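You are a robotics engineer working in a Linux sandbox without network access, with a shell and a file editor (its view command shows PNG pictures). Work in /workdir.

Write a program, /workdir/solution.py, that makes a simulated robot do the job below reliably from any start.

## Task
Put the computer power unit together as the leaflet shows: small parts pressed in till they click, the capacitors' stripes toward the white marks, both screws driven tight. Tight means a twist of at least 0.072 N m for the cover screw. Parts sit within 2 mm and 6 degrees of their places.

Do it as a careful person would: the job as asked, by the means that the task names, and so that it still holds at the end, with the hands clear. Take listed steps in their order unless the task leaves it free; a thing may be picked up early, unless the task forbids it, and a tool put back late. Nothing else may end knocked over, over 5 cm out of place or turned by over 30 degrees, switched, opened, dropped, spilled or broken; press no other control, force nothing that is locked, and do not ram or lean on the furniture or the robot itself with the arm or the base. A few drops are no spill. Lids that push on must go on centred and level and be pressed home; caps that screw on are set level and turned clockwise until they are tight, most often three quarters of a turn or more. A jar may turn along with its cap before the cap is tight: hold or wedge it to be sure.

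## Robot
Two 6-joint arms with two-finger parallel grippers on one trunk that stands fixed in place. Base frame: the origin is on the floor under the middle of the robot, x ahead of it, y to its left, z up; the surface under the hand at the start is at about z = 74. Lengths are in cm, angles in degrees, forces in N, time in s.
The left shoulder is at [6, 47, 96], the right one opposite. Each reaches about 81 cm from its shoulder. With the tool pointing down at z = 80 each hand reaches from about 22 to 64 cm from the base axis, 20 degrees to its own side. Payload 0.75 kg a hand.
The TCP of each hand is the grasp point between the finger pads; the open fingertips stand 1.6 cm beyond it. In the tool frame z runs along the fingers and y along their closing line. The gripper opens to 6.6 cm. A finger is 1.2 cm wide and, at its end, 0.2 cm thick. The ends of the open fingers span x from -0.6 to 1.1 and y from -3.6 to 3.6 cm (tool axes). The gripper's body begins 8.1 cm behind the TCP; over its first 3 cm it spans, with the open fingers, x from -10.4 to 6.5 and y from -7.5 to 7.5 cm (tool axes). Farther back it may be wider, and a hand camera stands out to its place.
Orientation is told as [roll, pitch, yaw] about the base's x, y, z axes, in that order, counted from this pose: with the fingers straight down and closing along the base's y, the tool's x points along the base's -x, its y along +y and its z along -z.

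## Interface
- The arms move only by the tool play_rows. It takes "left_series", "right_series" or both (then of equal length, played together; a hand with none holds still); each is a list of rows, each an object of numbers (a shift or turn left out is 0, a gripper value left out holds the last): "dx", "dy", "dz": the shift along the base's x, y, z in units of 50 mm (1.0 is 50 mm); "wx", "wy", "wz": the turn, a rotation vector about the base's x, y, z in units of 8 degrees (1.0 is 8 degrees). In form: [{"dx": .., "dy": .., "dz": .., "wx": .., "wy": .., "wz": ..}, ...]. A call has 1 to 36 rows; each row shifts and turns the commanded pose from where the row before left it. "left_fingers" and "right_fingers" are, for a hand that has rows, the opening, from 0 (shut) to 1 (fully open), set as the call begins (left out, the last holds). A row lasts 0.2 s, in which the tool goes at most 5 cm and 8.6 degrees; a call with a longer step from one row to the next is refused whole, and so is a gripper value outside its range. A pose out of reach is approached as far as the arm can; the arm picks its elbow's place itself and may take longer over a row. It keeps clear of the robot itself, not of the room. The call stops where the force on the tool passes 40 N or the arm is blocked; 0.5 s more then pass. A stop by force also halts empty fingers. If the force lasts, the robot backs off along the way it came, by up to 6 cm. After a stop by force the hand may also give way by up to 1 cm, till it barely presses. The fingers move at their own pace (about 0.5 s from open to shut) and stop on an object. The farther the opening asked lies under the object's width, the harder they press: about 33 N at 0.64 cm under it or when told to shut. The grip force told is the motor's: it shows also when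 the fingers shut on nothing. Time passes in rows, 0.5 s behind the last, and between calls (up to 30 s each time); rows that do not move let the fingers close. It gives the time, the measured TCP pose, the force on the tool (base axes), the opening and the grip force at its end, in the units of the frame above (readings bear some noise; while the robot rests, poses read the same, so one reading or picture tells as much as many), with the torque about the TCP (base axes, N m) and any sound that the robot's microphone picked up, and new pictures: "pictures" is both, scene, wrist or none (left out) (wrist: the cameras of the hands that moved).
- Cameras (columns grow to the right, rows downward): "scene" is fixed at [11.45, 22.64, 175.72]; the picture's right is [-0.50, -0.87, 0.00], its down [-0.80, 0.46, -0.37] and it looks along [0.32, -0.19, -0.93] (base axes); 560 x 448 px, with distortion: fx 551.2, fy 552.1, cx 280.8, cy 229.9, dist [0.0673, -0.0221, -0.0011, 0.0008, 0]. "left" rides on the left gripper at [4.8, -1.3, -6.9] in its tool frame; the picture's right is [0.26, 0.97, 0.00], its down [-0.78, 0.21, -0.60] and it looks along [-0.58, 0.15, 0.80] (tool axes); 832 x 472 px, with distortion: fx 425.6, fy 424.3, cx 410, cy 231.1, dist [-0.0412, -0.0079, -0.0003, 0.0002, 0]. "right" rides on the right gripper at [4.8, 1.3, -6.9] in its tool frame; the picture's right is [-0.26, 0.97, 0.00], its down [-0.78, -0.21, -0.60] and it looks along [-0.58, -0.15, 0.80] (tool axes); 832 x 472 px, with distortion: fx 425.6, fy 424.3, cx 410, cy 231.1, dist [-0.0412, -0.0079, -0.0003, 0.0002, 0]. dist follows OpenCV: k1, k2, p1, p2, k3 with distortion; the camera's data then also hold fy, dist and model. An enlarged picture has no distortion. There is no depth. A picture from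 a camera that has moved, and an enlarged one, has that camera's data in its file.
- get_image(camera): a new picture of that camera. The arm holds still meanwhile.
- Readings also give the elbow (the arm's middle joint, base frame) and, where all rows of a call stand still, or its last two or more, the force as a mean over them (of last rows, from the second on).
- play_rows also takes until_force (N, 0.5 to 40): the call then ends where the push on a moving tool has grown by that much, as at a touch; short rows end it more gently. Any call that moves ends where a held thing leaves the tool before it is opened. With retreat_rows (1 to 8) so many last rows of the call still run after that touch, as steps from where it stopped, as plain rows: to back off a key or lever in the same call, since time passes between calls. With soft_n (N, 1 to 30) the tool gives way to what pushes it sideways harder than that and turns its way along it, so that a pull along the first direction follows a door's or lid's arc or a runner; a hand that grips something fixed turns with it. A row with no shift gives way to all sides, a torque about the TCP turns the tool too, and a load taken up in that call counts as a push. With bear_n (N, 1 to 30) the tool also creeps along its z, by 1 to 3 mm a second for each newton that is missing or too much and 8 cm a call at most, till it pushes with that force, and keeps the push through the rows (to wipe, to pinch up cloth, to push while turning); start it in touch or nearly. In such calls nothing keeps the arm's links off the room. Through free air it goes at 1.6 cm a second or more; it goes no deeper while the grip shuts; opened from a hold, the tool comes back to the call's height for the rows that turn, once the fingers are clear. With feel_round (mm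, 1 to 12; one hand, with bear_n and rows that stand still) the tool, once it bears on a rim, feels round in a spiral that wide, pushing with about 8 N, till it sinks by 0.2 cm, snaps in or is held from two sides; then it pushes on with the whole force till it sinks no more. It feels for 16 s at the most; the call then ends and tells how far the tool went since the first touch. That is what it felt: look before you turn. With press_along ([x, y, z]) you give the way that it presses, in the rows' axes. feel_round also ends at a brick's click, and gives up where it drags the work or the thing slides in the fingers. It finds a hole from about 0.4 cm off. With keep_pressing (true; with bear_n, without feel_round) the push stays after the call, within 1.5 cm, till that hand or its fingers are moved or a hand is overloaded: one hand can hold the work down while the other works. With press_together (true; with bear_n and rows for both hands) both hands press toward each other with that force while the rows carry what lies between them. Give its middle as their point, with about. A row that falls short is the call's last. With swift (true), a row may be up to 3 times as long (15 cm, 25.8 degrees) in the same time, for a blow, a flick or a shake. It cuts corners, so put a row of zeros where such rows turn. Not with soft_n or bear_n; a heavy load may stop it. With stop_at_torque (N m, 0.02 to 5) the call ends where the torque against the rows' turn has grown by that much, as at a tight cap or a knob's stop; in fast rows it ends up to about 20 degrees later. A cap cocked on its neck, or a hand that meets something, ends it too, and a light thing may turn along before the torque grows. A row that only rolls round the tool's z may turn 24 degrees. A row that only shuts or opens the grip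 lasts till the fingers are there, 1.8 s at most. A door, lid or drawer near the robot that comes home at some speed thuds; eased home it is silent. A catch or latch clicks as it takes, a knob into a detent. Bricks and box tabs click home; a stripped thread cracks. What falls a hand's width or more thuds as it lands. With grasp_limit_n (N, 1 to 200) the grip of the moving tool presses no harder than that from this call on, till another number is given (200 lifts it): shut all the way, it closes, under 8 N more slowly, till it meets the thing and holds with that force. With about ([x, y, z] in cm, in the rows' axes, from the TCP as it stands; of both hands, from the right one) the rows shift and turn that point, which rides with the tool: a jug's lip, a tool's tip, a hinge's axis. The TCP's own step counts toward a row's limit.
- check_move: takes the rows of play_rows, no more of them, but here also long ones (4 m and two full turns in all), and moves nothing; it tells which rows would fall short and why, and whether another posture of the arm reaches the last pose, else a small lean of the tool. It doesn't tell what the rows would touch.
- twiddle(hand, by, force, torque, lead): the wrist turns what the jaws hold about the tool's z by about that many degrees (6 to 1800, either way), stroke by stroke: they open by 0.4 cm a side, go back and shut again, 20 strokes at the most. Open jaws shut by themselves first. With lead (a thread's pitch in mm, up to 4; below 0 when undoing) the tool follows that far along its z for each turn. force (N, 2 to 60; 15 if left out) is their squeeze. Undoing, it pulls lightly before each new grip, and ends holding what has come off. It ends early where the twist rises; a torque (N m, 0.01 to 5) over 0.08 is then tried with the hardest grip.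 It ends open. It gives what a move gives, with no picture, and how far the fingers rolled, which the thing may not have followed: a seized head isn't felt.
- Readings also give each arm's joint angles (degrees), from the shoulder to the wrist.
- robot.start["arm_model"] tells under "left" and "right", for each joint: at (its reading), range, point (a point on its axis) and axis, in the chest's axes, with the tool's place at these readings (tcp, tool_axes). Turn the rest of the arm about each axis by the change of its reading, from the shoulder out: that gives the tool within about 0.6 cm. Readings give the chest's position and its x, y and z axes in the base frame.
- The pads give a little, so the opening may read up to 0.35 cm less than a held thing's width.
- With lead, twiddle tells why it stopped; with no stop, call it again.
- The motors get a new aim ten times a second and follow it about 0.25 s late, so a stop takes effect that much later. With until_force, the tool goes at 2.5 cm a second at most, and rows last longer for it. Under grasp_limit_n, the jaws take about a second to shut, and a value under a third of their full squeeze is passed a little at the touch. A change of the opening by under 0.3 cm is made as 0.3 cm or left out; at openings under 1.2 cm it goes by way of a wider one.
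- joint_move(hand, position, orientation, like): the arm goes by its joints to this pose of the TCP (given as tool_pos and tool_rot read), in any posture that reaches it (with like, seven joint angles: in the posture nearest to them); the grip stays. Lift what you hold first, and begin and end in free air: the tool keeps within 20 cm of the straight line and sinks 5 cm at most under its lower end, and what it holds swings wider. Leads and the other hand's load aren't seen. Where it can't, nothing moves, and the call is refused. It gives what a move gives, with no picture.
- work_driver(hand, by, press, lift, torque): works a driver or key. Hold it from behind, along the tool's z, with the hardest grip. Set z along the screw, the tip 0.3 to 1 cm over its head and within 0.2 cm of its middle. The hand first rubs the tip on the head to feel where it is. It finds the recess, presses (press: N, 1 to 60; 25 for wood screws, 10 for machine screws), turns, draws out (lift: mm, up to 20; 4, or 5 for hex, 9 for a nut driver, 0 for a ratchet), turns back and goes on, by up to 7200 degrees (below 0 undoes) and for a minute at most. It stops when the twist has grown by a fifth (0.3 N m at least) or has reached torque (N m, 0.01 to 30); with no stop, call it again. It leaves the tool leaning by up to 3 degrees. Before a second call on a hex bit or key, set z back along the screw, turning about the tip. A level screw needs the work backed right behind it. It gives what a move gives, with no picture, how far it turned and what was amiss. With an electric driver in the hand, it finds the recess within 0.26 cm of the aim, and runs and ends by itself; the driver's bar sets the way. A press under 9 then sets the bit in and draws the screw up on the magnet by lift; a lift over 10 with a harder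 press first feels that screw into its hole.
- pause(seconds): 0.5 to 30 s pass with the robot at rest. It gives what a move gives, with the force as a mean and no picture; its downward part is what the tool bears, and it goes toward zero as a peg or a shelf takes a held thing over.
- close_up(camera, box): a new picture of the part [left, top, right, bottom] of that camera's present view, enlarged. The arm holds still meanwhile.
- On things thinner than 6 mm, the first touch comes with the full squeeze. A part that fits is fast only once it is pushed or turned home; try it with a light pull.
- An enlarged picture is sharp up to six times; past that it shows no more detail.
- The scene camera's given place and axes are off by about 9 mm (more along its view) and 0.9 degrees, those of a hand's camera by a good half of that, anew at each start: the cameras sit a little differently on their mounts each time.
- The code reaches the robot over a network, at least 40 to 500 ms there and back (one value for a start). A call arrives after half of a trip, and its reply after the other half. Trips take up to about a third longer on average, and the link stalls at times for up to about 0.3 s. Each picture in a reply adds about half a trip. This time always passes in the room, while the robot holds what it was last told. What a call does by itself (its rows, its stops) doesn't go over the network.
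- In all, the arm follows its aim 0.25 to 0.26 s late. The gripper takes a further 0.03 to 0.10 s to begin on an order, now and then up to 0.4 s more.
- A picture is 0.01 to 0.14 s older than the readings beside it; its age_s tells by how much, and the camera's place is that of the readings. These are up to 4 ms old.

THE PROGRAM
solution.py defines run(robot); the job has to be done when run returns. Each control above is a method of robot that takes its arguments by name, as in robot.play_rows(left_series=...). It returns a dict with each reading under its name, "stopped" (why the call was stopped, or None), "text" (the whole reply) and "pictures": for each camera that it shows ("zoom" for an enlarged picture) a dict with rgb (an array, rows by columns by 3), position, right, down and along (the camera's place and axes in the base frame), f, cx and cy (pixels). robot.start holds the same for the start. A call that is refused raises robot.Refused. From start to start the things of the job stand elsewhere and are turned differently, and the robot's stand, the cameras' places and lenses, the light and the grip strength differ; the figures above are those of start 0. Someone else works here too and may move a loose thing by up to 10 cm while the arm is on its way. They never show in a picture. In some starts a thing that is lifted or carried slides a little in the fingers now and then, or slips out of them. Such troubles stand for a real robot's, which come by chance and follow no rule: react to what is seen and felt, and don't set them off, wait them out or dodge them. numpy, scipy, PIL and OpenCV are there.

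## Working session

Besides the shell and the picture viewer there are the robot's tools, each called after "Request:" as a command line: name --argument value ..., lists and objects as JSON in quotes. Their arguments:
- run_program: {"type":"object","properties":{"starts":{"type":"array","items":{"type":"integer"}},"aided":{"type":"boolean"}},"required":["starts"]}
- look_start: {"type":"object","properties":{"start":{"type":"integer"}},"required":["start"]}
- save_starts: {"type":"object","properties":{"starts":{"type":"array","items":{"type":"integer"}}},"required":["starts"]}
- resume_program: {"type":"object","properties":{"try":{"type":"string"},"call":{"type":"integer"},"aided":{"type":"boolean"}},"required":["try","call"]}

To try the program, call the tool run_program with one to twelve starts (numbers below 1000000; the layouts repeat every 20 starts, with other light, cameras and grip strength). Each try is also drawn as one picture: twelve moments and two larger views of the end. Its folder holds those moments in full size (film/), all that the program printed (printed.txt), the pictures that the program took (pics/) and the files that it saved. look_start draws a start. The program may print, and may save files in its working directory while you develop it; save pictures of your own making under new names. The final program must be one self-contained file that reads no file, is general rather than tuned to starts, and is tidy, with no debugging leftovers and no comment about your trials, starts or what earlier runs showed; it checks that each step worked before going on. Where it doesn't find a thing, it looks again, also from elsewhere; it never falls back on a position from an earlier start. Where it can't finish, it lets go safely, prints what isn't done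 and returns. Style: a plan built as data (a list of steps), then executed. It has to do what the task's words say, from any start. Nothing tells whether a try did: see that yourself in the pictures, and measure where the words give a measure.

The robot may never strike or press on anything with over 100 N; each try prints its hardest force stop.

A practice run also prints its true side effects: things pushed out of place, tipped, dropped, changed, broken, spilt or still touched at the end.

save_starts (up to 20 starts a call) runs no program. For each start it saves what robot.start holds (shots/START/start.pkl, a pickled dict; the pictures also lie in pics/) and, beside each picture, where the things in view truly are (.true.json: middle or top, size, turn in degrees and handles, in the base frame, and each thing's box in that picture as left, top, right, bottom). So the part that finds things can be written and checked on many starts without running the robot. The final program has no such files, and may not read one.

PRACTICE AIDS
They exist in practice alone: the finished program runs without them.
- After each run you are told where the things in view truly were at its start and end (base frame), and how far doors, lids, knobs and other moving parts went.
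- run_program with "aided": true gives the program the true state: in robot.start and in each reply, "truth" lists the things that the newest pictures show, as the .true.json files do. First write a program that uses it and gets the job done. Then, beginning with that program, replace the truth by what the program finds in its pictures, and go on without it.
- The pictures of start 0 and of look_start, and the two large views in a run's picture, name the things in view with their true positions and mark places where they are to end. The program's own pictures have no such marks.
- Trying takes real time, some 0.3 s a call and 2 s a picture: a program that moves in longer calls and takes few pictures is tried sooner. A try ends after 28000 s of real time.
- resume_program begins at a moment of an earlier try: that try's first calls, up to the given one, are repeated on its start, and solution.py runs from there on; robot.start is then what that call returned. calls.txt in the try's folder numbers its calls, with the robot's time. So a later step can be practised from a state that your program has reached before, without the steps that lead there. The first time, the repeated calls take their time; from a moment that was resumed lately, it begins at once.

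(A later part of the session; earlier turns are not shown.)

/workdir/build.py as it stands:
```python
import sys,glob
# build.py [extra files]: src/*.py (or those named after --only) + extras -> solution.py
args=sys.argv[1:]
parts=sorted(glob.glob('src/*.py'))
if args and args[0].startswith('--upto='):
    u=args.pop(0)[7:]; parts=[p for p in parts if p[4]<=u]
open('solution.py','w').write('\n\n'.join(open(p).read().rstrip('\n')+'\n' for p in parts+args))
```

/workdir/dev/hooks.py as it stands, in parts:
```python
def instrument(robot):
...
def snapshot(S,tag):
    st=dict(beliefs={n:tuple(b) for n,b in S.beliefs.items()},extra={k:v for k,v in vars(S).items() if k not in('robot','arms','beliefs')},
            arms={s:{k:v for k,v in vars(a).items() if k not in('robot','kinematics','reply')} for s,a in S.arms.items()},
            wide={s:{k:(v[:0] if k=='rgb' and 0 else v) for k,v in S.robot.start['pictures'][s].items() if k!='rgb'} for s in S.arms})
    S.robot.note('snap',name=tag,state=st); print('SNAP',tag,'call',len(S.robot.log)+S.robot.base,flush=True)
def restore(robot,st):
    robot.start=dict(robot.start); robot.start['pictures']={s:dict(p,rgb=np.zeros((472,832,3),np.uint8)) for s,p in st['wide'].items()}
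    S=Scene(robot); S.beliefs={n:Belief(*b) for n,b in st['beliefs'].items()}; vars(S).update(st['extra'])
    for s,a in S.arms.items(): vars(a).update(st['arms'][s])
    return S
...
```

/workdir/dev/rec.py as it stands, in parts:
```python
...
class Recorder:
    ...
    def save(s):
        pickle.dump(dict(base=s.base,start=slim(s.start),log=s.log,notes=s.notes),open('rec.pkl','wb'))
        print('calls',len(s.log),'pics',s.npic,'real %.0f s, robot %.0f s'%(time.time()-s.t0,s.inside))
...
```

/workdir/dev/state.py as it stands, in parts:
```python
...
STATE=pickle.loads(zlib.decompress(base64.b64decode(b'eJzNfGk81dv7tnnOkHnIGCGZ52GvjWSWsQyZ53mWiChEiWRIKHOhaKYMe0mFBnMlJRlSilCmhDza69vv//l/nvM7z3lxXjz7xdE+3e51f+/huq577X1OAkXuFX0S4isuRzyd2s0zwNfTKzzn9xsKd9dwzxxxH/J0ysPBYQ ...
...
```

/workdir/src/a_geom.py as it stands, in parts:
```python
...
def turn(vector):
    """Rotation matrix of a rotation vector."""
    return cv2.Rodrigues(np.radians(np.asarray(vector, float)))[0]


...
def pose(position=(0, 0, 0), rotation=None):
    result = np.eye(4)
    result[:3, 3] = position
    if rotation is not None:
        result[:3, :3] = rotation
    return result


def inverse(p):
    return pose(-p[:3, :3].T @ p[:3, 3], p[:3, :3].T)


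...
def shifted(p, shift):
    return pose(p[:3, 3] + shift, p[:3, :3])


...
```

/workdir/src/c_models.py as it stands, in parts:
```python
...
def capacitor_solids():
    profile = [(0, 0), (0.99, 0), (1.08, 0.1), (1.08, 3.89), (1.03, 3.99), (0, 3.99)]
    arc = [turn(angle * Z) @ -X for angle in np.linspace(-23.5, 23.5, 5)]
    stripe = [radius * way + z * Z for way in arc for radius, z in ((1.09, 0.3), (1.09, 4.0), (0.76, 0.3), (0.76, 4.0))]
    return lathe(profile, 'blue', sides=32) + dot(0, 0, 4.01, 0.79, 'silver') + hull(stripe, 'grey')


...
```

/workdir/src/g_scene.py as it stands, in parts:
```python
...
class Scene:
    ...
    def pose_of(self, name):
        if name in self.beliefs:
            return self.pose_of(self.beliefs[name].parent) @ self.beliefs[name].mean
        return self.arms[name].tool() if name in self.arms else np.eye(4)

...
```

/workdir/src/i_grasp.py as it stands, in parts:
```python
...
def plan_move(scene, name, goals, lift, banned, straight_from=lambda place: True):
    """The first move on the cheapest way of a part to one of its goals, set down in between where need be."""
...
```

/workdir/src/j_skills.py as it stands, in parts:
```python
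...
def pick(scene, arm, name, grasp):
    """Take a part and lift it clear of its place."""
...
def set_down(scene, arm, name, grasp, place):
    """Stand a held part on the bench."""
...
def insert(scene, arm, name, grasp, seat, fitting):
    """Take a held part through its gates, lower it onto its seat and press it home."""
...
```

```bash
cd /workdir && cat src/j_skills.py; cat dev/x12.py dev/x11.py
```

```text
# ---------------------------------------------------------------- moving about and looking round

PARKED = pose((28, 48, 110), tool_rotation(0))
OVERVIEWS = [pose((25, 20, 113), tool_rotation(-15, -10)), pose((30, 16, 112), tool_rotation(-5, -5))]
SURVEY_SPOTS = {'left': [(7, 30), (-8, 28), (10, 8), (-9, 6)], 'right': [(-9, -6), (10, -8), (9, -30), (-7, -22)]}
LOOSE_PARTS = ['cover', 'fan', 'capacitor 1', 'capacitor 2', 'choke', 'screw 1', 'screw 2']
VIEW_ROTATIONS = np.array([tool_rotation(yaw, lean, roll) for yaw in range(-180, 180, 20)
                           for lean in (-36, -24, -12, 0, 12, 24, 36) for roll in (-15, 0, 15)])


def for_side(tool, side):
    """A pose of the left hand in the base frame, mirrored where it is for the right one."""
    mirror = np.diag([1, SIDES[side], 1, 1])
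    return mirror @ tool @ mirror


def swing_high(arm, tool):
    """Go to a pose in the base frame that lies high over the table, before anything is known."""
    raised = arm.kinematics.backward(shifted(arm.reading, max(0.0, 106 - arm.reading[2, 3]) * Z))
    raised = raised if np.isfinite(raised).all() else arm.joints - (0, 10, 0, 0, 0, 0)
    if not arm.follow([*arch(arm.joints, raised, 0), *arch(raised, arm.kinematics.backward(for_side(tool, arm.side)), 3)]):
        raise Trouble(f'the {arm.side} arm cannot move freely')


def held_by(scene, arm):
    return next((name for name, belief in scene.beliefs.items() if belief.parent == arm.side), None)


def travel(scene, arm, goal, opening=None):
    """Take a hand to a pose by a way that is clear, once the other hand has left the bench."""
    for other in scene.arms.values():
        if other is not arm:
            park(scene, other)
    carry_to(scene, arm, goal, opening)


def park(scene, arm):
    if norm(gap(arm.reading, for_side(PARKED, arm.side))[:3]) > 8:
        carry_to(scene, arm, arm.ends()[0] @ for_side(PARKED, arm.side))


def carry_to(scene, arm, goal, opening=None):
    outline, held = hand_outline(arm.opening), held_by(scene, arm)
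    if opening is not None:
        outline = np.vstack([outline, hand_outline(opening)[:2 * len(FINGER)]])
    if held:
        mesh = MESHES[kind_of(held)]
        points = carry(scene.beliefs[held].mean, surface_points(mesh, int(45 * mesh.radius))[0])
        outline = np.vstack([outline, np.c_[points, np.ones(len(points))]])
    path = way_to(arm, goal, scene.terrain(arm), outline)
    if path is None:
        raise Trouble(f'the {arm.side} hand finds no clear way')
    fingers = {} if opening is None else {arm.side + '_fingers': min(opening / FULL_OPENING, 1.0)}
    if not arm.follow(path, **fingers):
        raise Trouble(f'the {arm.side} hand was stopped on its way')


def viewpoints(scene, arm, target, distance, slant):
    """Poses from which a hand's camera sees a point from about the slant's direction, the handiest first."""
    terrain, ray = scene.terrain(arm), unit((PAD_MIDDLE, 0, FINGER_END) - arm.mount[:3, 3])
    tools = np.tile(np.eye(4), (len(VIEW_ROTATIONS), 1, 1))
    tools[:, :3, :3] = VIEW_ROTATIONS
    tools[:, :3, 3] = target - VIEW_ROTATIONS @ (arm.mount[:3, 3] + distance * ray)
    joints, askew = arm.joints_for(tools), np.degrees(np.arccos(np.clip(-VIEW_ROTATIONS @ ray @ unit(slant), -1, 1)))
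    cost = strain(joints) + (askew / 18)**2 + 0.004 * np.abs(joints - arm.joints).sum(1)
    fine = np.flatnonzero(np.isfinite(cost))
    fine = fine[(terrain.clearance(tools[fine], hand_outline(FULL_OPENING), 3) > 0)
                & (terrain.forearm_clearance(arm, joints[fine]) > 0)]
    if scene.surveyed:
        fine = fine[terrain.in_sight((tools[fine] @ arm.mount)[:, :3, 3], target)]
    return [(cost[k], arm, tools[k]) for k in fine[np.argsort(cost[fine])][:4]]


def go_and_see(scene, arms, target, distance, slants=(Z,)):
    """Bring the handiest of these hands to where it sees a point; returns that arm, or None."""
    choices = [choice for arm in arms for slant in slants for choice in viewpoints(scene, arm, np.asarray(target, float), distance, slant)]
    for _, arm, tool in sorted(choices, key=lambda choice: choice[0]):
        if arm.may_reach(arm.joints_for(tool)):
            travel(scene, arm, tool, FULL_OPENING)
            return arm
    return None


def missing(scene):
    return [name for name in LOOSE_PARTS if name not in scene.beliefs]


def spot_missing(scene, arm, fit):
    if scene.registered(fit):
        given_up = set()
        for name in missing(scene):
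            if kind_of(name) not in given_up and not spot_part(scene, arm, fit.views[0], name):
                given_up.add(kind_of(name))


def get_bearings(scene):
    """Calibrate each hand's camera high over the bench and find the bench with it."""
    for arm in scene.arms.values():
        if arm.side == 'right':
            swing_high(arm, PARKED)
    for arm in scene.arms.values():
        for tool in OVERVIEWS:
            swing_high(arm, tool)
            try:
                fit = scene.register(arm, scene.calibrate_camera(arm))
                break
            except Trouble:
                if tool is OVERVIEWS[-1]:
                    raise
        spot_missing(scene, arm, fit)
        for x, y in SURVEY_SPOTS[arm.side]:
            if go_and_see(scene, [arm], (x, y, 0), 27):
                spot_missing(scene, arm, scene.look(arm))
        park(scene, arm)
    scene.surveyed = True


# ---------------------------------------------------------------- handling


def tip_error(arm, goal, point):
    """The step that is left to the goal, for a point given in the tool's axes."""
    return gap(arm.tool() @ pose(point), goal @ pose(point))


def glide(arm, goal, pace=0.5):
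    """Move the hand straight to a pose nearby."""
    path = straight(arm, arm.tool(), goal, pace)
    if not np.isfinite(path).all():
        raise Trouble(f'the {arm.side} hand cannot reach that far')
    return arm.follow(path)


def inch(arm, step, point, shoulder, rows=1, **options):
    """Make a small step with the wrist, which is finest, and with the shoulder if told; the other joints stay stuck."""
    used, weights = [1, 3, 4, 5][not shoulder:], np.array([1, 1, 1 if shoulder else 0.1, 0.02, 0.02, 0.05])
    effect, change = lever(arm.tool()[:3, :3] @ point) @ arm.jacobian(), np.zeros(6)
    change[used] = np.linalg.lstsq(effect[:, used] * weights[:, None], step * weights, rcond=None)[0]
    return arm.follow([arm.joints + change * (k + 1) / rows for k in range(rows)], fine=True, **options)


def trim(arm, goal, point, tolerance, height=0.25):
    """Bring a point of the hand to its goal, within a tolerance sideways and another in height."""
    for _ in range(10):
        error = tip_error(arm, goal, point)
        if norm(error[:2]) > 0.6 or abs(error[2]) > 1.5 or norm(error[3:]) > 2.0:
            glide(arm, goal)
        elif norm(error[:2]) > tolerance or abs(error[2]) > height:
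            inch(arm, 0.85 * error, point, abs(error[2]) > height, 1 + int(abs(error[2]) / 0.3))
        else:
            break
    print('    trim', _, tip_error(arm, goal, point))
    return tip_error(arm, goal, point)


def bearing(arm, point, force):
    """The lead of the joints that makes a point of the hand push down with a force."""
    effect = lever(arm.tool()[:3, :3] @ point) @ arm.jacobian()
    return -np.degrees(effect[2]) * force / 100 / STIFFNESS


def widest_opening(scene, arm, tool, grasp, most, terrain):
    for play in np.arange(most, LEAST_PLAY, -0.1):
        opening = min(grasp.width + 2 * play, FULL_OPENING)
        raised = hand_outline(opening) - np.outer(hand_outline(opening)[:, 3] == 0, (0, 0, 0.16, 0))
        if terrain.clearance(tool[None], raised, 1)[0] > 0:
            return opening
    return min(grasp.width + 2 * LEAST_PLAY, FULL_OPENING)


def pinch_of(grasp):
    """Where the fingers pinch a part, in the tool's axes."""
    return carry(inverse(grasp.tool), grasp.point)


def grip_doubt(in_hand, pinch, scale):
    """How far a part may have shifted between the fingers, and turned about where they pinch it."""
    to_origin = lever(in_hand[:3, 3] - pinch)
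    return to_origin @ spread_of(*(scale * np.array([0.08, 0.03, 0.08, 0.7, 3.0, 0.7]))) @ to_origin.T


def see_resting(scene, arm, name, wide=True):
    """Look at a part that lies free, and make sure that it is still there."""
    scene.loosen(name)
    fit = scene.look(arm, scene.outline_of(name, 2.0), wide)
    print('  resting', name, np.array(fit.support(name)), 'bg', np.array(fit.support('world', 'case', 'board')))
    if fit.support(name)[0] < 0.5:
        raise Trouble(f'the {name} is not where it was')
    return fit


def see_held(scene, arm, name, grasp, around=(), wide=False):
    """Look at a held part together with what lies around its goal."""
    belief = scene.beliefs[name]
    scene.beliefs[name] = belief._replace(spread=belief.spread + grip_doubt(belief.mean, pinch_of(grasp), 0.7))
    fit = scene.look(arm, np.vstack([scene.outline_of(name, 0.5), *around]), wide, held=name)
    print('  held', name, np.array(fit.support(name)), gap(belief.mean, scene.beliefs[name].mean), 'bg', np.array(fit.support('world', 'case', 'board')))
    return fit


def read_marks(scene, arm, name, fit):
    """Tell which way round a fan or capacitor is; returns whether the picture showed that."""
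    place = facing_shown(scene, fit.views[-1], name)
    if place is not None:
        print('  marks', name, gap(scene.pose_of(name), place))
        scene.put(name, scene.beliefs[name].parent, place, (0.08, 0.08, 0.08, 2, 2, 2))
        scene.adopt(arm, scene.fit(arm, fit.views).refine(5, 4))
    return place is not None


def examine(scene, name):
    """Look at the marked face of a fan or capacitor."""
    place, mesh = scene.pose_of(name), MESHES[kind_of(name)]
    target = np.r_[carry(place, mesh.middle)[:2], carry(place, mesh.points)[:, 2].max() - 0.3]
    face = place[:3, 1 if name == 'fan' else 2]
    slants = [Z] if abs(face[2]) > 0.7 else [Z + face, Z - face]
    for distance in (17, 21, 25):
        arm = go_and_see(scene, scene.arms.values(), target, distance + mesh.radius - 2, slants)
        if arm and read_marks(scene, arm, name, see_resting(scene, arm, name)):
            return
    raise Trouble(f'no picture shows which way round the {name} is')


def pick(scene, arm, name, grasp):
    """Take a part and lift it clear of its place."""
    def goal(height):
        return shifted(scene.pose_of(name) @ grasp.tool, height * Z)

    pinch = pinch_of(grasp)
    travel(scene, arm, goal(3.5), widest_opening(scene, arm, goal(0), grasp, 0.8, scene.terrain(arm)))
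    see_resting(scene, arm, name)
    glide(arm, goal(1.4))
    trim(arm, goal(1.1), pinch, 0.15, 0.45)
    see_resting(scene, arm, name, False)
    trim(arm, goal(-tip_error(arm, goal(0), pinch)[2]), pinch, 0.08)
    trim(arm, goal(0), pinch, 0.1, 0.12)
    arm.set_opening(0.0, 5)
    print('  grip', arm.opening, arm.reply[arm.side + '_finger_force'])
    if not -0.45 < arm.opening - grasp.width < 0.25 or arm.opening < 0.05:
        raise Trouble(f'the fingers did not close on the {name}')
    before = inverse(arm.tool()) @ scene.pose_of(name)
    middle = carry(before, grasp.point)
    rotation = turn(np.degrees(np.cross(before[:3, :3] @ grasp.axis, Y))) @ before[:3, :3]
    in_hand = pose(middle * (1, 0, 1) - rotation @ grasp.point, rotation)
    scene.beliefs[name] = Belief(name, arm.side, in_hand, grip_doubt(in_hand, pinch, 1.0))
    if not glide(arm, shifted(arm.tool(), 3.0 * Z)):
        raise Trouble(f'the {name} does not come up')
    see_held(scene, arm, name, grasp)


def let_go(scene, arm, name, grasp, parent):
    """Open the fingers where a part now rests, and raise them clear of it."""
    scene.put(name, parent, scene.pose_of(name), (0.1, 0.1, 0.1, 2, 2, 2))
    arm.set_opening(widest_opening(scene, arm, arm.tool(), grasp, 0.6, scene.terrain(arm)), 4)
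    glide(arm, shifted(arm.tool(), 3.0 * Z))


def set_down(scene, arm, name, grasp, place):
    """Stand a held part on the bench."""
    def goal(height):
        return shifted(place, height * Z) @ inverse(scene.beliefs[name].mean)

    pinch = pinch_of(grasp)
    travel(scene, arm, goal(2.0))
    see_held(scene, arm, name, grasp, wide=True)
    glide(arm, goal(0.7))
    trim(arm, goal(0.5), pinch, 0.3, 0.3)
    inch(arm, tip_error(arm, goal(-0.15), pinch) * (0, 0, 1, 1, 1, 1), pinch, True, 4, touching=True)
    print('  down', tip_error(arm, goal(0), pinch), arm.force)
    let_go(scene, arm, name, grasp, 'world')
    scene.put(name, 'world', shifted(place, (scene.pose_of(name) - place)[:3, 3] * (1, 1, 0)), resting_doubt(kind_of(name)))
    return see_resting(scene, arm, name)


def press(arm, point, most):
    """Push down with a point of the hand, harder and harder, till a snap is heard; tells whether it was."""
    clicks, resting = arm.clicks, arm.joints + arm.lead
    start = arm.tool()
    for force in range(5, most + 1, 5):
        ok = arm.play([resting + bearing(arm, point, force)] * 3)
        print('  ', force, ok, tip_error(arm, start, point), arm.force, [l for l in arm.reply['text'].split('\n') if not l.startswith(('left', 'right', 'time', 'chest'))])
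        if not ok:
            return arm.clicks > clicks
        if arm.clicks > clicks:
            break
    arm.play([resting] * 2)
    return arm.clicks > clicks


def insert(scene, arm, name, grasp, seat, fitting):
    """Take a held part through its gates, lower it onto its seat and press it home."""
    def goal(offset):
        return shifted(scene.pose_of(fitting.parent) @ seat, offset) @ inverse(scene.beliefs[name].mean)

    def look(wide):
        see_held(scene, arm, name, grasp, [scene.outline_of(name, 1.5, scene.pose_of(fitting.parent) @ seat)], wide)
        return scene.beliefs[name].mean[:3, 3]

    travel(scene, arm, goal(fitting.gates[0] + 1.5 * Z))
    foot = look(True)
    for gate in fitting.gates:
        glide(arm, goal(gate))
        trim(arm, goal(gate), foot, 0.15)
        foot = look(False)
        trim(arm, goal(gate), foot, 0.06, 0.3)
    if fitting.gates[-1][2] - fitting.drop > 2:
        glide(arm, goal((fitting.drop + 0.9) * Z), 0.3)
        print('  glided', tip_error(arm, goal((fitting.drop + 0.9) * Z), foot), arm.force)
        trim(arm, goal((fitting.drop + 0.7) * Z), foot, 0.1, 0.3)
    inch(arm, tip_error(arm, goal(fitting.drop * Z), foot), foot, True, 6, touching=True)
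    print('  down', tip_error(arm, goal(fitting.drop * Z), foot), arm.force)
    if not fitting.drop:
        press(arm, pinch_of(grasp), fitting.force)
    let_go(scene, arm, name, grasp, fitting.parent)
    if fitting.drop:
        scene.put(name, fitting.parent, scene.pose_of(fitting.parent) @ seat, (0.1, 0.1, 0.3, 1, 1, 1))
    see_resting(scene, arm, name)
    print('  rel', gap(scene.pose_of(fitting.parent) @ seat, scene.pose_of(name)))


def push_home(scene, name, spot, force):
    """Press on a spot of a part with shut fingertips; tells whether it snapped."""
    tip, target = np.array([PAD_MIDDLE, 0, FINGER_END]), carry(scene.pose_of(name), spot)
    tools = np.tile(np.eye(4), (len(VIEW_ROTATIONS), 1, 1))
    tools[:, :3, :3], tools[:, :3, 3] = VIEW_ROTATIONS, target + 0.3 * Z - VIEW_ROTATIONS @ tip
    leans = np.degrees(np.arccos(-VIEW_ROTATIONS[:, 2, 2]))
    costs = [stance_costs(arm, scene.terrain(arm), tools, 0.0, 3.0) + (leans / 25)**2 for arm in scene.arms.values()]
    side, best = np.unravel_index(np.argmin(costs), np.shape(costs))
    arm = list(scene.arms.values())[side]

    def goal(height):
        return pose(carry(scene.pose_of(name), spot) + height * Z - VIEW_ROTATIONS[best] @ tip, VIEW_ROTATIONS[best])

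    travel(scene, arm, goal(2.0), 2.5)
    see_resting(scene, arm, name)
    arm.set_opening(0.0)
    glide(arm, goal(0.7))
    trim(arm, goal(0.5), tip, 0.12, 0.3)
    inch(arm, tip_error(arm, goal(-0.1), tip), tip, True, 4, touching=True)
    print('  touch', tip_error(arm, goal(0), tip), arm.force)
    snapped = press(arm, tip, force)
    glide(arm, goal(3.0))
    arm.set_opening(3.0)
    see_resting(scene, arm, name)
    return snapped
Fitting=namedtuple('Fitting','parent seats gates drop force')
def run(robot):
    robot=Recorder(robot); instrument(robot)
    try:
        S=restore(robot,STATE)
        spin=lambda p,n:[p@pose(rotation=turn(k*360/n*Z)) for k in range(n)]
        for name,F in (('fan',Fitting('case',[pose((*FAN_SLOT,0.2))],np.array([(0,0.45,8.7),(0,0.05,5.3)]),1.4,30)),('cover',Fitting('case',spin(pose((0,0,0.7)),2),np.array([(0,0,8.3),(0,0,1.2)]),0,25))):
            if name=='fan': examine(S,name)
            for k in range(4):
                G=np.array([shifted(S.pose_of('case')@p,F.drop*Z) for p in F.seats]); t=time.time()
                m,c=plan_move(S,name,G,F.gates[0][2]+1.5-F.drop,[],is_upright); a=m.arm
                print(name,a.side,'%.1f'%c,m.final,'lean %.0f %.0f'%tuple(np.degrees(np.arccos(-(p@m.grasp.tool)[2,2])) for p in (S.pose_of(name),m.target)),m.target[:3,3],'%.1fs'%(time.time()-t))
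                seat=inverse(S.pose_of('case'))@shifted(m.target,-F.drop*Z)
                pick(S,a,name,m.grasp)
                if m.final: insert(S,a,name,m.grasp,seat,F); break
                f=set_down(S,a,name,m.grasp,m.target)
            if name=='fan': print(push_home(S,name,(0,0,8.02),35),'rel',gap(S.pose_of('case')@seat,S.pose_of(name)))
            snapshot(S,name)
    except Exception: traceback.print_exc()
    robot.save()
Fitting=namedtuple('Fitting','parent seats rim')
def run(robot):
    robot=Recorder(robot); instrument(robot)
    try:
        S=restore(robot,STATE)
        for n in ('capacitor 1','capacitor 2'):
            P=S.pose_of(n); S.put(n,'world',P@pose(rotation=turn(heading(P[2,:3])*Z)),(.2,.2,.1,3,3,5))
        spin=lambda p,n:[p@pose(rotation=turn(k*360/n*Z)) for k in range(n)]
        for name,F in (('choke',Fitting('board',spin(pose((*CHOKE_SOCKET,0.1)),2),0.55)),('capacitor 1',Fitting('board',[pose((*RINGS[1],0.05))],0.45)),('capacitor 2',Fitting('board',[pose((*RINGS[0],0.05))],0.45))):
            if name!='choke': examine(S,name)
            for k in range(4):
                G=S.pose_of('board')@np.array(F.seats); t=time.time()
                m,c=plan_move(S,name,G,2.0,[],is_upright); a=m.arm
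                print(name,a.side,'%.1f'%c,m.final,'lean %.0f %.0f'%tuple(np.degrees(np.arccos(-(p@m.grasp.tool)[2,2])) for p in (S.pose_of(name),m.target)),m.target[:3,3],'%.1fs'%(time.time()-t))
                seat=inverse(S.pose_of('board'))@m.target
                pick(S,a,name,m.grasp)
                if m.final: insert(S,a,name,m.grasp,seat,F); break
                f=set_down(S,a,name,m.grasp,m.target)
                if name!='choke': read_marks(S,a,name,f)
            snapshot(S,name)
    except Exception: traceback.print_exc()
    robot.save()
```

```bash
cd /workdir && cat src/h_search.py; cat dev/env.py dev/hooks.py dev/rec.py dev/mk.py dev/plansim.py dev/x5.py dev/x9.py
```

```text
# ---------------------------------------------------------------- finding loose parts


def lying(kind, rotation):
    """The pose in which a part rests on the bench, turned like this, with its middle over the origin."""
    points, middle = MESHES[kind].points @ rotation.T, rotation @ MESHES[kind].middle
    return pose((-middle[0], -middle[1], -points[:, 2].min()), rotation)


UPRIGHT = np.eye(3)
END_FOR_END = pose((0, 0, 4.0), turn(180 * X))
LETTERING = (-13.0, 0.8, 8.5)
# The paint that gives each loose part away, and the ways in which it can rest.
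LOOSE = {
    'cover': ('slate', [lying('cover', UPRIGHT)]),
    'fan': ('black', [lying('fan', UPRIGHT)]),
    'capacitor': ('blue', [lying('capacitor', turn(-90 * Y)), lying('capacitor', UPRIGHT)]),
    'choke': ('copper', [lying('choke', turn(94 * X)), lying('choke', UPRIGHT)]),
    'screw': ('zinc', [lying('screw', turn(80 * X))]),
}
TONE_WIDTHS = {'brown': (0.4, 0.1, 0.04), 'copper': (0.45, 0.35, 0.16), 'blue': (0.45, 0.25, 0.09),
               'orange': (0.6, 0.3, 0.12), 'black': (0.5, 0.11, 0.04), 'slate': (0.55, 0.11, 0.04)}
Sighting = namedtuple('Sighting', 'match area support edges belief')


def is_big(kind):
    return MESHES[kind].radius > 4


def has_paint(indices, *paints):
    return np.isin(indices, [list(PAINTS).index(paint) for paint in paints])


def widened(mask, size):
    return cv2.dilate(mask.astype(np.uint8), np.ones((size, size), np.uint8)) > 0


class Evidence:
    """How much better than the bare bench or table each paint explains the pixels of a view."""

    def __init__(self, drawing, poses):
        self.view, self.poses, self.maps = drawing.view, poses, {}
        ground = self.view.on_level(poses, np.indices(drawing.paint.shape)[::-1].transpose(1, 2, 0), 0.0)
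        beyond = np.maximum(np.abs(ground[..., 0]) - 15, np.abs(ground[..., 1]) - 38)
        bench, table = has_paint(drawing.paint, 'brown', 'line'), has_paint(drawing.paint, 'table') & (beyond < 18)
        self.bare = ~widened(~(bench | table), 5) & ~widened(drawing.hidden, 15)
        cast = self.usual(self.view.tones, bench, tones(PAINTS['brown'][:3])) - tones(PAINTS['brown'][:3])
        self.tones = self.view.tones - cast
        grey = self.usual(self.tones, table & (beyond < 5) & (ground[..., 0] > -15), tones((175, 175, 170)))
        self.ground = np.where(bench, self.likelihood('brown'), self.likeness(grey, (0.25, 0.1, 0.04)))
        printed = (np.abs(ground[..., 0] - LETTERING[0]) < LETTERING[1]) & (np.abs(ground[..., 1]) < LETTERING[2])
        self.weights = np.float32(self.bare * np.where(printed, 0.4, 1.0))

    def usual(self, image, region, default):
        values = image[region & self.bare][::7]
        return np.median(values, 0) if len(values) > 70 else default

    def likeness(self, tone, widths):
        misses = (self.tones - tone) / np.float32(widths)
        return np.log(np.exp(-0.5 * np.einsum('ijk,ijk->ij', misses, misses)) + 0.03)

    def likelihood(self, paint):
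        return self.likeness(tones(PAINTS[paint][:3]), TONE_WIDTHS.get(paint, (0.7, 0.13, 0.05)))

    def of(self, paint):
        """From -1, where a pixel is surely bare, to 1, where it surely has this paint."""
        if paint not in self.maps:
            self.maps[paint] = np.float32(np.clip((self.likelihood(paint) - self.ground) / 2.5, -1, 1) * self.weights)
        return self.maps[paint]

    def hot_spots(self, kind, rest, count):
        """Places on the bench where much of a part's main paint shows."""
        mesh = MESHES[kind]
        height = carry(rest, mesh.middle)[2] * (1.2 if is_big(kind) else 1.0)
        ground = corners(np.arange(-17, 17, 0.2), np.arange(-40, 42, 0.2), [height]).reshape(170, -1, 3)
        pixels = self.view.project(self.poses, ground)
        seen = np.maximum(look_up(self.of(LOOSE[kind][0]), pixels), -0.2) * self.view.holds(pixels)
        heat = cv2.GaussianBlur(seen, (0, 0), 1.7 * mesh.radius)
        spots = []
        for _ in range(count):
            _, peak, _, (column, row) = cv2.minMaxLoc(heat)
            if peak > 0.1:
                spots.append(ground[row, column] * (1, 1, 0))
            cv2.circle(heat, (column, row), int(6 * mesh.radius), -1, -1)
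        return spots

    def cover(self, kind, places):
        """For each of a stack of poses: how much of a part's outline has its paints, in square cm."""
        mesh = MESHES[kind]
        points, face, area = surface_points(mesh, 260)
        local = inverse(self.view.camera(self.poses)) @ places
        turned = np.swapaxes(local[:, :3, :3], 1, 2)
        points = points @ turned + local[:, None, :3, 3]
        facing = -np.einsum('ijk,ijk->ij', mesh.normals[face] @ turned, points) / np.linalg.norm(points, axis=2)
        pixels = self.view.pixels(points)
        total = np.zeros(len(places))
        for paint in np.unique(mesh.paint[face]):
            mine = mesh.paint[face] == paint
            seen = look_up(self.of(list(PAINTS)[paint]), pixels[:, mine]) * self.view.holds(pixels[:, mine])
            total += area * (seen * np.maximum(facing[:, mine], 0)).sum(1)
        return total

    def best_place(self, kind, rest, spot, yaws):
        """The pose near a spot in which a part best fills what shows there."""
        reach, yaws = 0.6 * MESHES[kind].radius, np.asarray(yaws, float)
        for sweep in (12.0, 4.0, 0.0):
            shifts = spot + corners(*[np.linspace(-reach, reach, 7)] * 2, [0])
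            places = np.repeat([pose(rotation=turn(yaw * Z)) @ rest for yaw in yaws], len(shifts), 0)
            places[:, :3, 3] += np.tile(shifts, (len(yaws), 1))
            scores = self.cover(kind, places)
            best = int(np.argmax(scores))
            spot, reach = shifts[best % len(shifts)], reach / 3
            yaws = yaws[best // len(shifts)] + np.linspace(-sweep, sweep, 7)
        return places[best]


def agreement(fit, evidence, name):
    """How well the pixels that a part covers bear out its paints (-1 to 1), and their area in square cm."""
    drawing = next(drawing for drawing in fit.drawings if drawing.view is evidence.view)
    mine = (drawing.owner == [body.frame for body in drawing.bodies].index(name)) & evidence.bare
    total = sum(evidence.of(list(PAINTS)[paint])[mine & (drawing.paint == paint)].sum() for paint in np.unique(drawing.paint[mine]))
    return total / max(evidence.weights[mine].sum(), 1), float(np.square(drawing.depth[mine] / drawing.view.f).sum())


def resting_doubt(kind):
    return (1, 1, 0.04, 0.3, 0.3, 8) if is_big(kind) else (0.3, 0.3, 0.06, 4, 4, 10)


def evidence_in(scene, view, without=()):
    poses = scene.poses()
    return Evidence(Drawing(view, scene.bodies(without), poses), poses)


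def sightings(scene, evidence, name, rest, spot):
    """The ways in which a part may rest near a spot, each fitted to the picture, the best first."""
    kind, found = kind_of(name), []
    others = [body._replace(blind=body.frame != 'world') for body in scene.bodies([name])]
    for yaws in np.arange(0, 180 if kind == 'cover' else 360, 15).reshape(2, -1):
        place = evidence.best_place(kind, rest, spot, yaws)
        belief = Belief(name, 'world', place, spread_of(*resting_doubt(kind)))
        fit = Fit([evidence.view], others + [Body(MESHES[kind], name)], {**evidence.poses, name: place}, [belief])
        if is_big(kind):
            fit.search(name, spread_of(1, 1, 0.01, 0.1, 0.1, 8), (8, 4), 600).refine(8)
        fit.refine(5, 3)
        match, area = agreement(fit, evidence, name)
        found.append(Sighting(match, area, *fit.support(name), fit.belief(name)))
    return sorted(found, key=merit, reverse=True)


def merit(sighting):
    return sighting.match * sighting.area * sighting.support


def plausible(sighting, kind, strict):
    middle = carry(sighting.belief.mean, MESHES[kind].middle)
    enough = sighting.area > (0.45 if strict else 0.2) * MESHES[kind].radius**2 * (0.5 if is_big(kind) else 1.0)
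    return (enough and abs(middle[0]) < 19 and abs(middle[1]) < 42 and sighting.match > (0.55 if strict else 0.4)
            and sighting.support > (0.66 if strict else 0.5) and sighting.edges > (35 if strict else 6))


def spot_part(scene, arm, view, name):
    """Look for a missing part in a view, and confirm it enlarged; tells whether it was found."""
    kind, evidence = kind_of(name), evidence_in(scene, view)
    rests = LOOSE[kind][1]
    hunches = [sightings(scene, evidence, name, rest, spot)[0] for rest in rests
               for spot in evidence.hot_spots(kind, rest, 2 if is_big(kind) else 4)]
    tried = []
    for hunch in sorted(hunches, key=merit, reverse=True):
        spot = carry(hunch.belief.mean, MESHES[kind].middle) * (1, 1, 0)
        if not plausible(hunch, kind, False) or any(norm(spot - other) < 1.5 for other in tried):
            continue
        tried.append(spot)
        close = evidence_in(scene, scene.view(arm, scene.outline_of(name, 2.0, hunch.belief.mean)))
        best = max((sightings(scene, close, name, rest, spot)[0] for rest in rests), key=merit)
        if plausible(best, kind, True):
            scene.beliefs[name] = best.belief._replace(spread=best.belief.spread + spread_of(0.15, 0.15, 0.02, 0.5, 0.5, 1))
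            return True
    return False


def facing_shown(scene, view, name):
    """The pose of a fan or capacitor, turned round where its marks say so; None if no marked face is in sight."""
    place = scene.pose_of(name)
    eye = carry(inverse(place), view.camera(scene.poses())[:3, 3]) - MESHES[kind_of(name)].middle
    circle = np.array([turn(angle * Z) @ -X for angle in range(0, 360, 4)])

    def shades(points):
        pixels = view.project(scene.poses(), carry(place, points))
        return look_up(view.tones, pixels) if view.holds(pixels, 3).all() else None

    if kind_of(name) == 'fan':
        hub = shades(0.8 * circle @ turn(90 * X) + (0, math.copysign(1.3, eye[1]), 4.05))
        if hub is None or abs(unit(eye)[1]) < 0.35:
            return None
        return place if (np.median(hub[:, 1]) > 0.6) == (eye[1] > 0) else place @ pose(rotation=turn(180 * Z))
    if eye[2] < 0:
        place, eye = place @ END_FOR_END, eye * (1, -1, -1)
    rim, disc = shades(0.92 * circle + 4 * Z), shades(0.45 * circle + 4 * Z)
    if rim is None or unit(eye - 2 * Z)[2] < 0.35:
        return None
    pale = sum(np.roll(rim[:, 0] + 0.5 * rim[:, 1], k) for k in range(-5, 6)) / 11
    if pale.max() - np.median(pale) + np.median(disc[:, 1]) - np.median(rim[:, 1]) < 0.65:
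        return place @ END_FOR_END
    return place @ pose(rotation=turn(4 * np.argmax(pale) * Z))
import sys,glob,pickle,time
for _f in sorted(glob.glob('/workdir/src/*.py')): exec(compile(open(_f).read(),_f,'exec'))
exec(open('/workdir/dev/ortho.py').read())
sys.path.insert(0,'/workdir')
from lv import load,sheet
np.set_printoptions(precision=2,suppress=True,linewidth=200)
def campose(p,W): return pose(p['position']-np.array(W),Rotation.from_matrix(np.c_[p['right'],p['down'],p['along']]).as_matrix())
def readpose(r,h): return pose(r[h+'_tool_pos'],Rotation.from_euler('xyz',r[h+'_tool_rot'],degrees=True).as_matrix()@DOWN)
def loadrec(run):
    d=sorted(glob.glob(f'/workdir/runs/{run}*'))[0]; R=pickle.load(open(d+'/rec.pkl','rb')); R['dir']=d
    R['files']=[f for f in sorted(glob.glob(d+'/pics/*.png'),key=lambda f:int(f.split('/')[-1].split('_')[0])) if not f.split('/')[-1].startswith('000')]
    npic=sum(len(r['pictures']) for n,k,r in R['log']); R['files']=R['files'][len(R['files'])-npic:]
    for c,p in R['start']['pictures'].items() if not R.get('base') else ():
        try: p['rgb']=cv2.imread(f'{d}/pics/000_{c}.png')[:,:,::-1]
        except Exception: pass
    return R
def picof(R,p):
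    if isinstance(p,int): p=[q for n,k,r in R['log'] for q in r['pictures'].values()][p]
    return dict(p,rgb=np.ascontiguousarray(cv2.imread(R['files'][p['index']])[:,:,::-1]))
def refit(R,note,S=None):
    """Fit of a recorded look, at its recorded poses."""
    side=note['side']; views=[View(picof(R,i),side,note['mount'],finger_bodies(side,note['gape'],True)) for i in note['pics']]
    bodies=[Body(MESHES['bench'],'world')]+[Body(MESHES[kind_of(n)],n) for n in note['parents']]
    B=[Belief(side,'world',note['poses'][side],spread_of(.1,.1,.1,.5,.5,.5))]+[Belief(n,p,inverse(note['poses'][p])@note['poses'][n],spread_of(.1,.1,.1,2,2,2)) for n,p in note['parents'].items()]
    return Fit(views,bodies,note['poses'],B)
def looks(R): return [n for n in R['notes'] if n['tag']=='look']
def mont(ims,cols,out='/workdir/v/a.png',w=None):
    w=w or 1200//cols; ims=[cv2.resize(i,(w,w*i.shape[0]//i.shape[1]),interpolation=cv2.INTER_AREA) for i in ims]; h=max(i.shape[0] for i in ims)
    ims=[np.pad(i,((0,h-i.shape[0]),(0,0),(0,0))) for i in ims]; ims+=[ims[0]*0]*(-len(ims)%cols)
    cv2.imwrite(out,np.vstack([np.hstack(ims[i:i+cols]) for i in range(0,len(ims),cols)])[:,:,::-1])
def shown(R,note,k=-1,dots=True):
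    f=refit(R,note).draw()
    for d in f.drawings: d.match(f.poses,4*d.view.zoom); d.pull(f.poses,f.names,0.8)
    return overlay(f.drawings[k],f.poses) if dots else f.views[k].rgb
def instrument(robot):
    old=Scene.adopt
    def adopt(S,arm,fit):
        robot.note('look',side=arm.side,poses=fit.poses,before=S.poses(),mount=arm.mount,gape=arm.gape(),pics=[v.index for v in fit.views],support={n:fit.support(n) for n in fit.poses},parents={n:b.parent for n,b in S.beliefs.items()})
        old(S,arm,fit)
    Scene.adopt=adopt
    init=View.__init__
    def vinit(v,picture,*a,**k): init(v,picture,*a,**k); v.index=picture.get('index')
    View.__init__=vinit
def snapshot(S,tag):
    st=dict(beliefs={n:tuple(b) for n,b in S.beliefs.items()},extra={k:v for k,v in vars(S).items() if k not in('robot','arms','beliefs')},
            arms={s:{k:v for k,v in vars(a).items() if k not in('robot','kinematics','reply')} for s,a in S.arms.items()},
            wide={s:{k:(v[:0] if k=='rgb' and 0 else v) for k,v in S.robot.start['pictures'][s].items() if k!='rgb'} for s in S.arms})
    S.robot.note('snap',name=tag,state=st); print('SNAP',tag,'call',len(S.robot.log)+S.robot.base,flush=True)
def restore(robot,st):
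    robot.start=dict(robot.start); robot.start['pictures']={s:dict(p,rgb=np.zeros((472,832,3),np.uint8)) for s,p in st['wide'].items()}
    S=Scene(robot); S.beliefs={n:Belief(*b) for n,b in st['beliefs'].items()}; vars(S).update(st['extra'])
    for s,a in S.arms.items(): vars(a).update(st['arms'][s])
    return S
Recorder.base=0
import pickle,time,traceback,copy
np.set_printoptions(precision=2,suppress=True,linewidth=200)
class Recorder:
    def __init__(s,robot):
        s.robot=robot; s.start=robot.start; s.Refused=robot.Refused; s.log=[]; s.notes=[]; s.npic=0; s.t0=time.time(); s.inside=0
    def __getattr__(s,name):
        if name.startswith('__'): raise AttributeError(name)
        def call(**k):
            t=time.time(); r=getattr(s.robot,name)(**k); s.inside+=time.time()-t
            for p in (r.get('pictures') or {}).values(): p['index']=s.npic; s.npic+=1
            s.log.append((name,k,slim(r))); return r
        return call
    def note(s,tag,**k): s.notes.append(dict(tag=tag,call=len(s.log),**copy.deepcopy(k)))
    def save(s):
        pickle.dump(dict(base=s.base,start=slim(s.start),log=s.log,notes=s.notes),open('rec.pkl','wb'))
        print('calls',len(s.log),'pics',s.npic,'real %.0f s, robot %.0f s'%(time.time()-s.t0,s.inside))
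def slim(r):
    r=dict(r); r['pictures']={c:{k:v for k,v in p.items() if k!='rgb'} for c,p in (r.get('pictures') or {}).items()}; return r
"""mk.py RUN SNAPNAME xN.py : build a solution.py that resumes from a snapshot (STATE is embedded)."""
import sys,pickle,glob,base64,zlib,subprocess
run,name,x=sys.argv[1:4]
R=pickle.load(open(sorted(glob.glob(f'/workdir/runs/{run}*'))[0]+'/rec.pkl','rb'))
n=[n for n in R['notes'] if n['tag']=='snap' and n['name']==name][-1]
base=R.get('base',0)+n['call']
open('/workdir/dev/state.py','w').write('import base64,zlib\nSTATE=pickle.loads(zlib.decompress(base64.b64decode(%r)))\nRecorder.base=%d\n'%(base64.b64encode(zlib.compress(pickle.dumps(n['state']))),base))
subprocess.run(['python3','build.py','dev/rec.py','dev/hooks.py','dev/state.py',x],cwd='/workdir'); print('resume at call',base)
exec(open('/workdir/dev/off.py').read())
import json
def scene_for(s):
    st=pickle.load(open(f'shots/{s}/start.pkl','rb')); S=Scene(Fake({'start':st})); S.surveyed=True; T={}
    for c in ('scene','left','right'):
        for t in json.load(open(f'shots/{s}/pics/000_{c}.true.json'))['things']:
            if not any(u['centre']==t['centre'] for u in T.get(t['name'],[])): T.setdefault(t['name'],[]).append(t)
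    W=np.array([*T['brown work board'][0]['centre'][:2],75.2])
    for a in S.arms.values(): a.stand=pose(-W)
    S.put('driver','world',pose((-9,-31,0),turn(3*turn(65*Z)@Y)),[.1]*6)
    for n,k in KIND.items():
        for j,t in enumerate(T.get(n,[])):
            yaw=t['yaw']+90 if k in('fan','cover') else t['yaw']+np.random.choice([90,-90])
            S.put(k if k in('fan','cover','choke') else f'{k} {j+1}','world',pose((*(np.array(t['centre'])-W)[:2],0),turn(yaw*Z))@LOOSE[k][1][0],[.1]*6)
    return S,W
def show(T): 
    z=T[:3,2]; return 'lean %.0f cam %.0f'%(math.degrees(math.acos(-z[2])),heading(T[:3,0]))
if __name__=='__main__':
  np.random.seed(0)
  for s in eval(sys.argv[1]):
    S,W=scene_for(s); print('==',s,W[:2]); out=''
    for name,parent,seat,syms,lift,rel in [('board','case',BOARD_SEAT,[0],8.9,0),('fuse','board',(*FUSE_CLIPS,1.1),[0,180],3,0),('choke','board',(*CHOKE_SOCKET,.1),[0,180],3,0),('card','board',(*CARD_SLOT,.1),[0],3,0),
       ('capacitor 1','board',(*RINGS[0],0),None,3,0),('capacitor 2','board',(*RINGS[1],0),None,3,0),('fan','case',(*FAN_SLOT,.2),[0],7,1.4),('cover','case',(0,0,.7),[0,180],8.5,0),
       ('screw 1','case',(*SCREW_HOLE,8.2),range(0,360,15),2,0),('screw 2','case',(-SCREW_HOLE[0],-SCREW_HOLE[1],8.2),range(0,360,15),2,0)]:
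        if name not in S.beliefs: out+=f' | {name} ?'; continue
        out+=f' | {name[:3]+name[-1]}'
        for it in range(4):
            here=S.pose_of(name); sy=syms or ([0] if is_upright(here) else range(0,360,15))
            goals=np.array([S.pose_of(parent)@pose(np.add(seat,(0,0,rel)),turn(a*Z)) for a in sy]); t=time.time()
            try: m,c=plan_move(S,name,goals,lift,[],is_upright if syms is None else lambda p:True)
            except Trouble as e: out+=' FAIL'; break
            l=lambda P: math.degrees(math.acos(min(1,-(P@m.grasp.tool)[2,2])))
            out+=' %s%.0f>%.0f'%(m.arm.side[0].upper(),l(here),l(m.target))+('(%.1f)'%c if it==0 else '')+(' %.0fs'%(time.time()-t) if time.time()-t>6 else '')
            if m.final: break
            S.put(name,'world',m.target@(pose(rotation=turn(np.random.rand()*360*Z)) if syms is None and is_upright(m.target) else np.eye(4)),[.1]*6)
        S.put(name,parent,S.pose_of(parent)@pose(seat),[.1]*6)
    print(out,flush=True)
def run(robot):
    robot=Recorder(robot); instrument(robot)
    try:
        S=Scene(robot); get_bearings(S); print('missing',missing(S))
        for n in S.beliefs: print(n,carry(S.pose_of(n),MESHES[kind_of(n)].middle),'%.0f'%heading(S.pose_of(n)[:3,0]),end='; ')
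        snapshot(S,'surveyed')
        seat=S.pose_of('case')@pose(BOARD_SEAT)
        m,c=plan_move(S,'board',seat[None],8.9,[]); a=m.arm; pinch=carry(inverse(m.grasp.tool),m.grasp.point)
        pick(S,a,'board',m.grasp); see_held(S,a,'board',pinch,np.zeros((0,3)),True)
        snapshot(S,'picked')
        goal=lambda dy,dz: shifted(S.pose_of('case')@pose(BOARD_SEAT),(0,dy,dz))@inverse(S.beliefs['board'].mean)
        pt=lambda: S.beliefs['board'].mean[:3,3]
        travel(S,a,goal(-0.5,8.6))
        for dy,dz,lk in ((-0.5,8.0,1),(-0.5,6.2,1),(0.1,4.8,0),(0.1,2.5,1),(0,1.3,1),(0,0.8,0),(0,0.5,0),(0,0.2,0),(0,0,0),(0,-0.2,1)):
            glide(a,goal(dy,dz)); e0=tip_error(a,goal(dy,dz),pt())
            if lk and dz>0: see_held(S,a,'board',pinch,S.outline_of('case'),False)
            e=trim(a,goal(dy,dz),pt(),0.05) if dz>1 else e0
            print(dz,'e0',e0[:3],'e',e,'F',a.force,a.clicks)
        see_held(S,a,'board',pinch,S.outline_of('case'),False); print('rel',gap(S.pose_of('case')@pose(BOARD_SEAT),S.pose_of('board')))
        q0=a.joints+a.lead; J=(lever(a.tool()[:3,:3]@pinch)@a.jacobian())[:3]
        for F in (4,8,12,16,20,0):
            ok=a.play([q0+np.degrees(J).T@(0,0,-F)/100/STIFFNESS]*3); print(F,ok,tip_error(a,goal(0,0),pt()),a.force,a.clicks)
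            if not ok: break
        print(a.reply['text'][-400:])
        see_held(S,a,'board',pinch,S.outline_of('case'),False); print('rel',gap(S.pose_of('case')@pose(BOARD_SEAT),S.pose_of('board')))
        a.set_opening(4.0); S.put('board','case',S.pose_of('board'),(.1,.1,.1,1,1,1)); glide(a,shifted(a.tool(),5*Z)); S.look(a,S.outline_of('board'))
        print('rel',gap(S.pose_of('case')@pose(BOARD_SEAT),S.pose_of('board'))); snapshot(S,'board')
    except Exception: traceback.print_exc()
    robot.save()
def run(robot):
    robot=Recorder(robot); instrument(robot)
    try:
        S=restore(robot,STATE)
        spin=lambda p,n:[p@pose(rotation=turn(k*360/n*Z)) for k in range(n)]
        for name,seats,rim in (('fuse',spin(pose((*FUSE_CLIPS,1.1)),2),0.6),('card',spin(pose((*CARD_SLOT,0.1)),2),0.65)):
            G=S.pose_of('board')@np.array(seats)
            m,c=plan_move(S,name,G,2.0,[]); a=m.arm; pinch=carry(inverse(m.grasp.tool),m.grasp.point)
            seat=inverse(S.pose_of('board'))@m.target; print(name,a.side,c,m.final,'lean',np.degrees(np.arccos(-(m.target@m.grasp.tool)[2,2])))
            pick(S,a,name,m.grasp); see_held(S,a,name,pinch,np.zeros((0,3)),True)
            snapshot(S,'picked '+name)
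            goal=lambda dz: shifted(S.pose_of('board')@seat,dz*Z)@inverse(S.beliefs[name].mean)
            pt=lambda: S.beliefs[name].mean[:3,3]
            around=lambda: S.outline_of(name,1.5,S.pose_of('board')@seat)
            travel(S,a,goal(rim+2.0)); see_held(S,a,name,pinch,around(),True)
            glide(a,goal(rim+0.6)); trim(a,goal(rim+0.4),pt(),0.15); see_held(S,a,name,pinch,around(),False); trim(a,goal(rim+0.4),pt(),0.05,0.3)
            ok=inch(a,tip_error(a,goal(0),pt()),pt(),True,6,touching=True); print('down',ok,tip_error(a,goal(0),pt()),a.force,a.clicks)
            q0=a.joints+a.lead; b=bearing(a,pinch,1.0); c0=a.clicks
            for F in (4,8,12,16,20,25,30):
                ok=a.play([q0+b*F]*3); print(F,ok,tip_error(a,goal(0),pt()),a.force,a.clicks,[l for l in a.reply['text'].split('\n') if not l.startswith(('left','right','time','chest'))])
                if not ok or a.clicks>c0: break
            a.play([q0]*3); print(0,tip_error(a,goal(0),pt()),a.force)
            see_held(S,a,name,pinch,around(),False); print('rel',gap(S.pose_of('board')@seat,S.pose_of(name)))
            a.set_opening(m.grasp.width+0.7); S.put(name,'board',S.pose_of(name),(.1,.1,.1,2,2,2)); glide(a,shifted(a.tool(),4*Z)); S.look(a,S.outline_of(name,1.5))
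            print('rel',gap(S.pose_of('board')@seat,S.pose_of(name))); snapshot(S,name)
    except Exception: traceback.print_exc()
    robot.save()
```

View /workdir/start0/pics/000_scene.png

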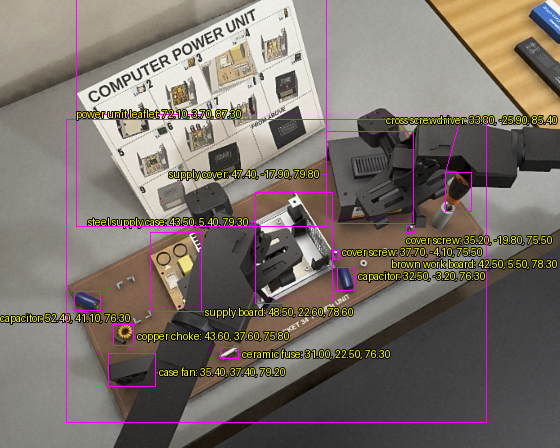

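```bash
cd /workdir && export OMP_NUM_THREADS=1 OPENBLAS_NUM_THREADS=1 && sed -i 's/((1.09, 0.3), (1.09, 4.0), (0.76, 0.3), (0.76, 4.0))/((1.110, 0.3), (1.110, 4.030), (0.76, 0.3), (0.76, 4.030))/' src/c_models.py && cat > dev/x13.py <<'EOF'
Fitting=namedtuple('Fitting','parent seats gates drop force')
def run(robot):
    robot=Recorder(robot); instrument(robot)
    try:
        S=restore(robot,STATE)
        spin=lambda p,n:[p@pose(rotation=turn(k*360/n*Z)) for k in range(n)]
        for name,F in (('cover',Fitting('case',spin(pose((0,0,0.7)),2),np.array([(0,0,8.3),(0,0,1.2)]),0,25)),):
            for k in range(4):
                G=np.array([shifted(S.pose_of('case')@p,F.drop*Z) for p in F.seats]); t=time.time()
                m,c=plan_move(S,name,G,F.gates[0][2]+1.5-F.drop,[],is_upright); a=m.arm
                print(name,a.side,'%.1f'%c,m.final,'lean %.0f %.0f'%tuple(np.degrees(np.arccos(-(p@m.grasp.tool)[2,2])) for p in (S.pose_of(name),m.target)),m.target[:3,3],'%.1fs'%(time.time()-t))
                seat=inverse(S.pose_of('case'))@shifted(m.target,-F.drop*Z)
                pick(S,a,name,m.grasp)
                snapshot(S,'picked '+name)
                if m.final: insert(S,a,name,m.grasp,seat,F); break
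                f=set_down(S,a,name,m.grasp,m.target)
            snapshot(S,name)
    except Exception: traceback.print_exc()
    robot.save()
EOF
python3 dev/mk.py 022 fan dev/x13.py
```

```text
resume at call 487
```

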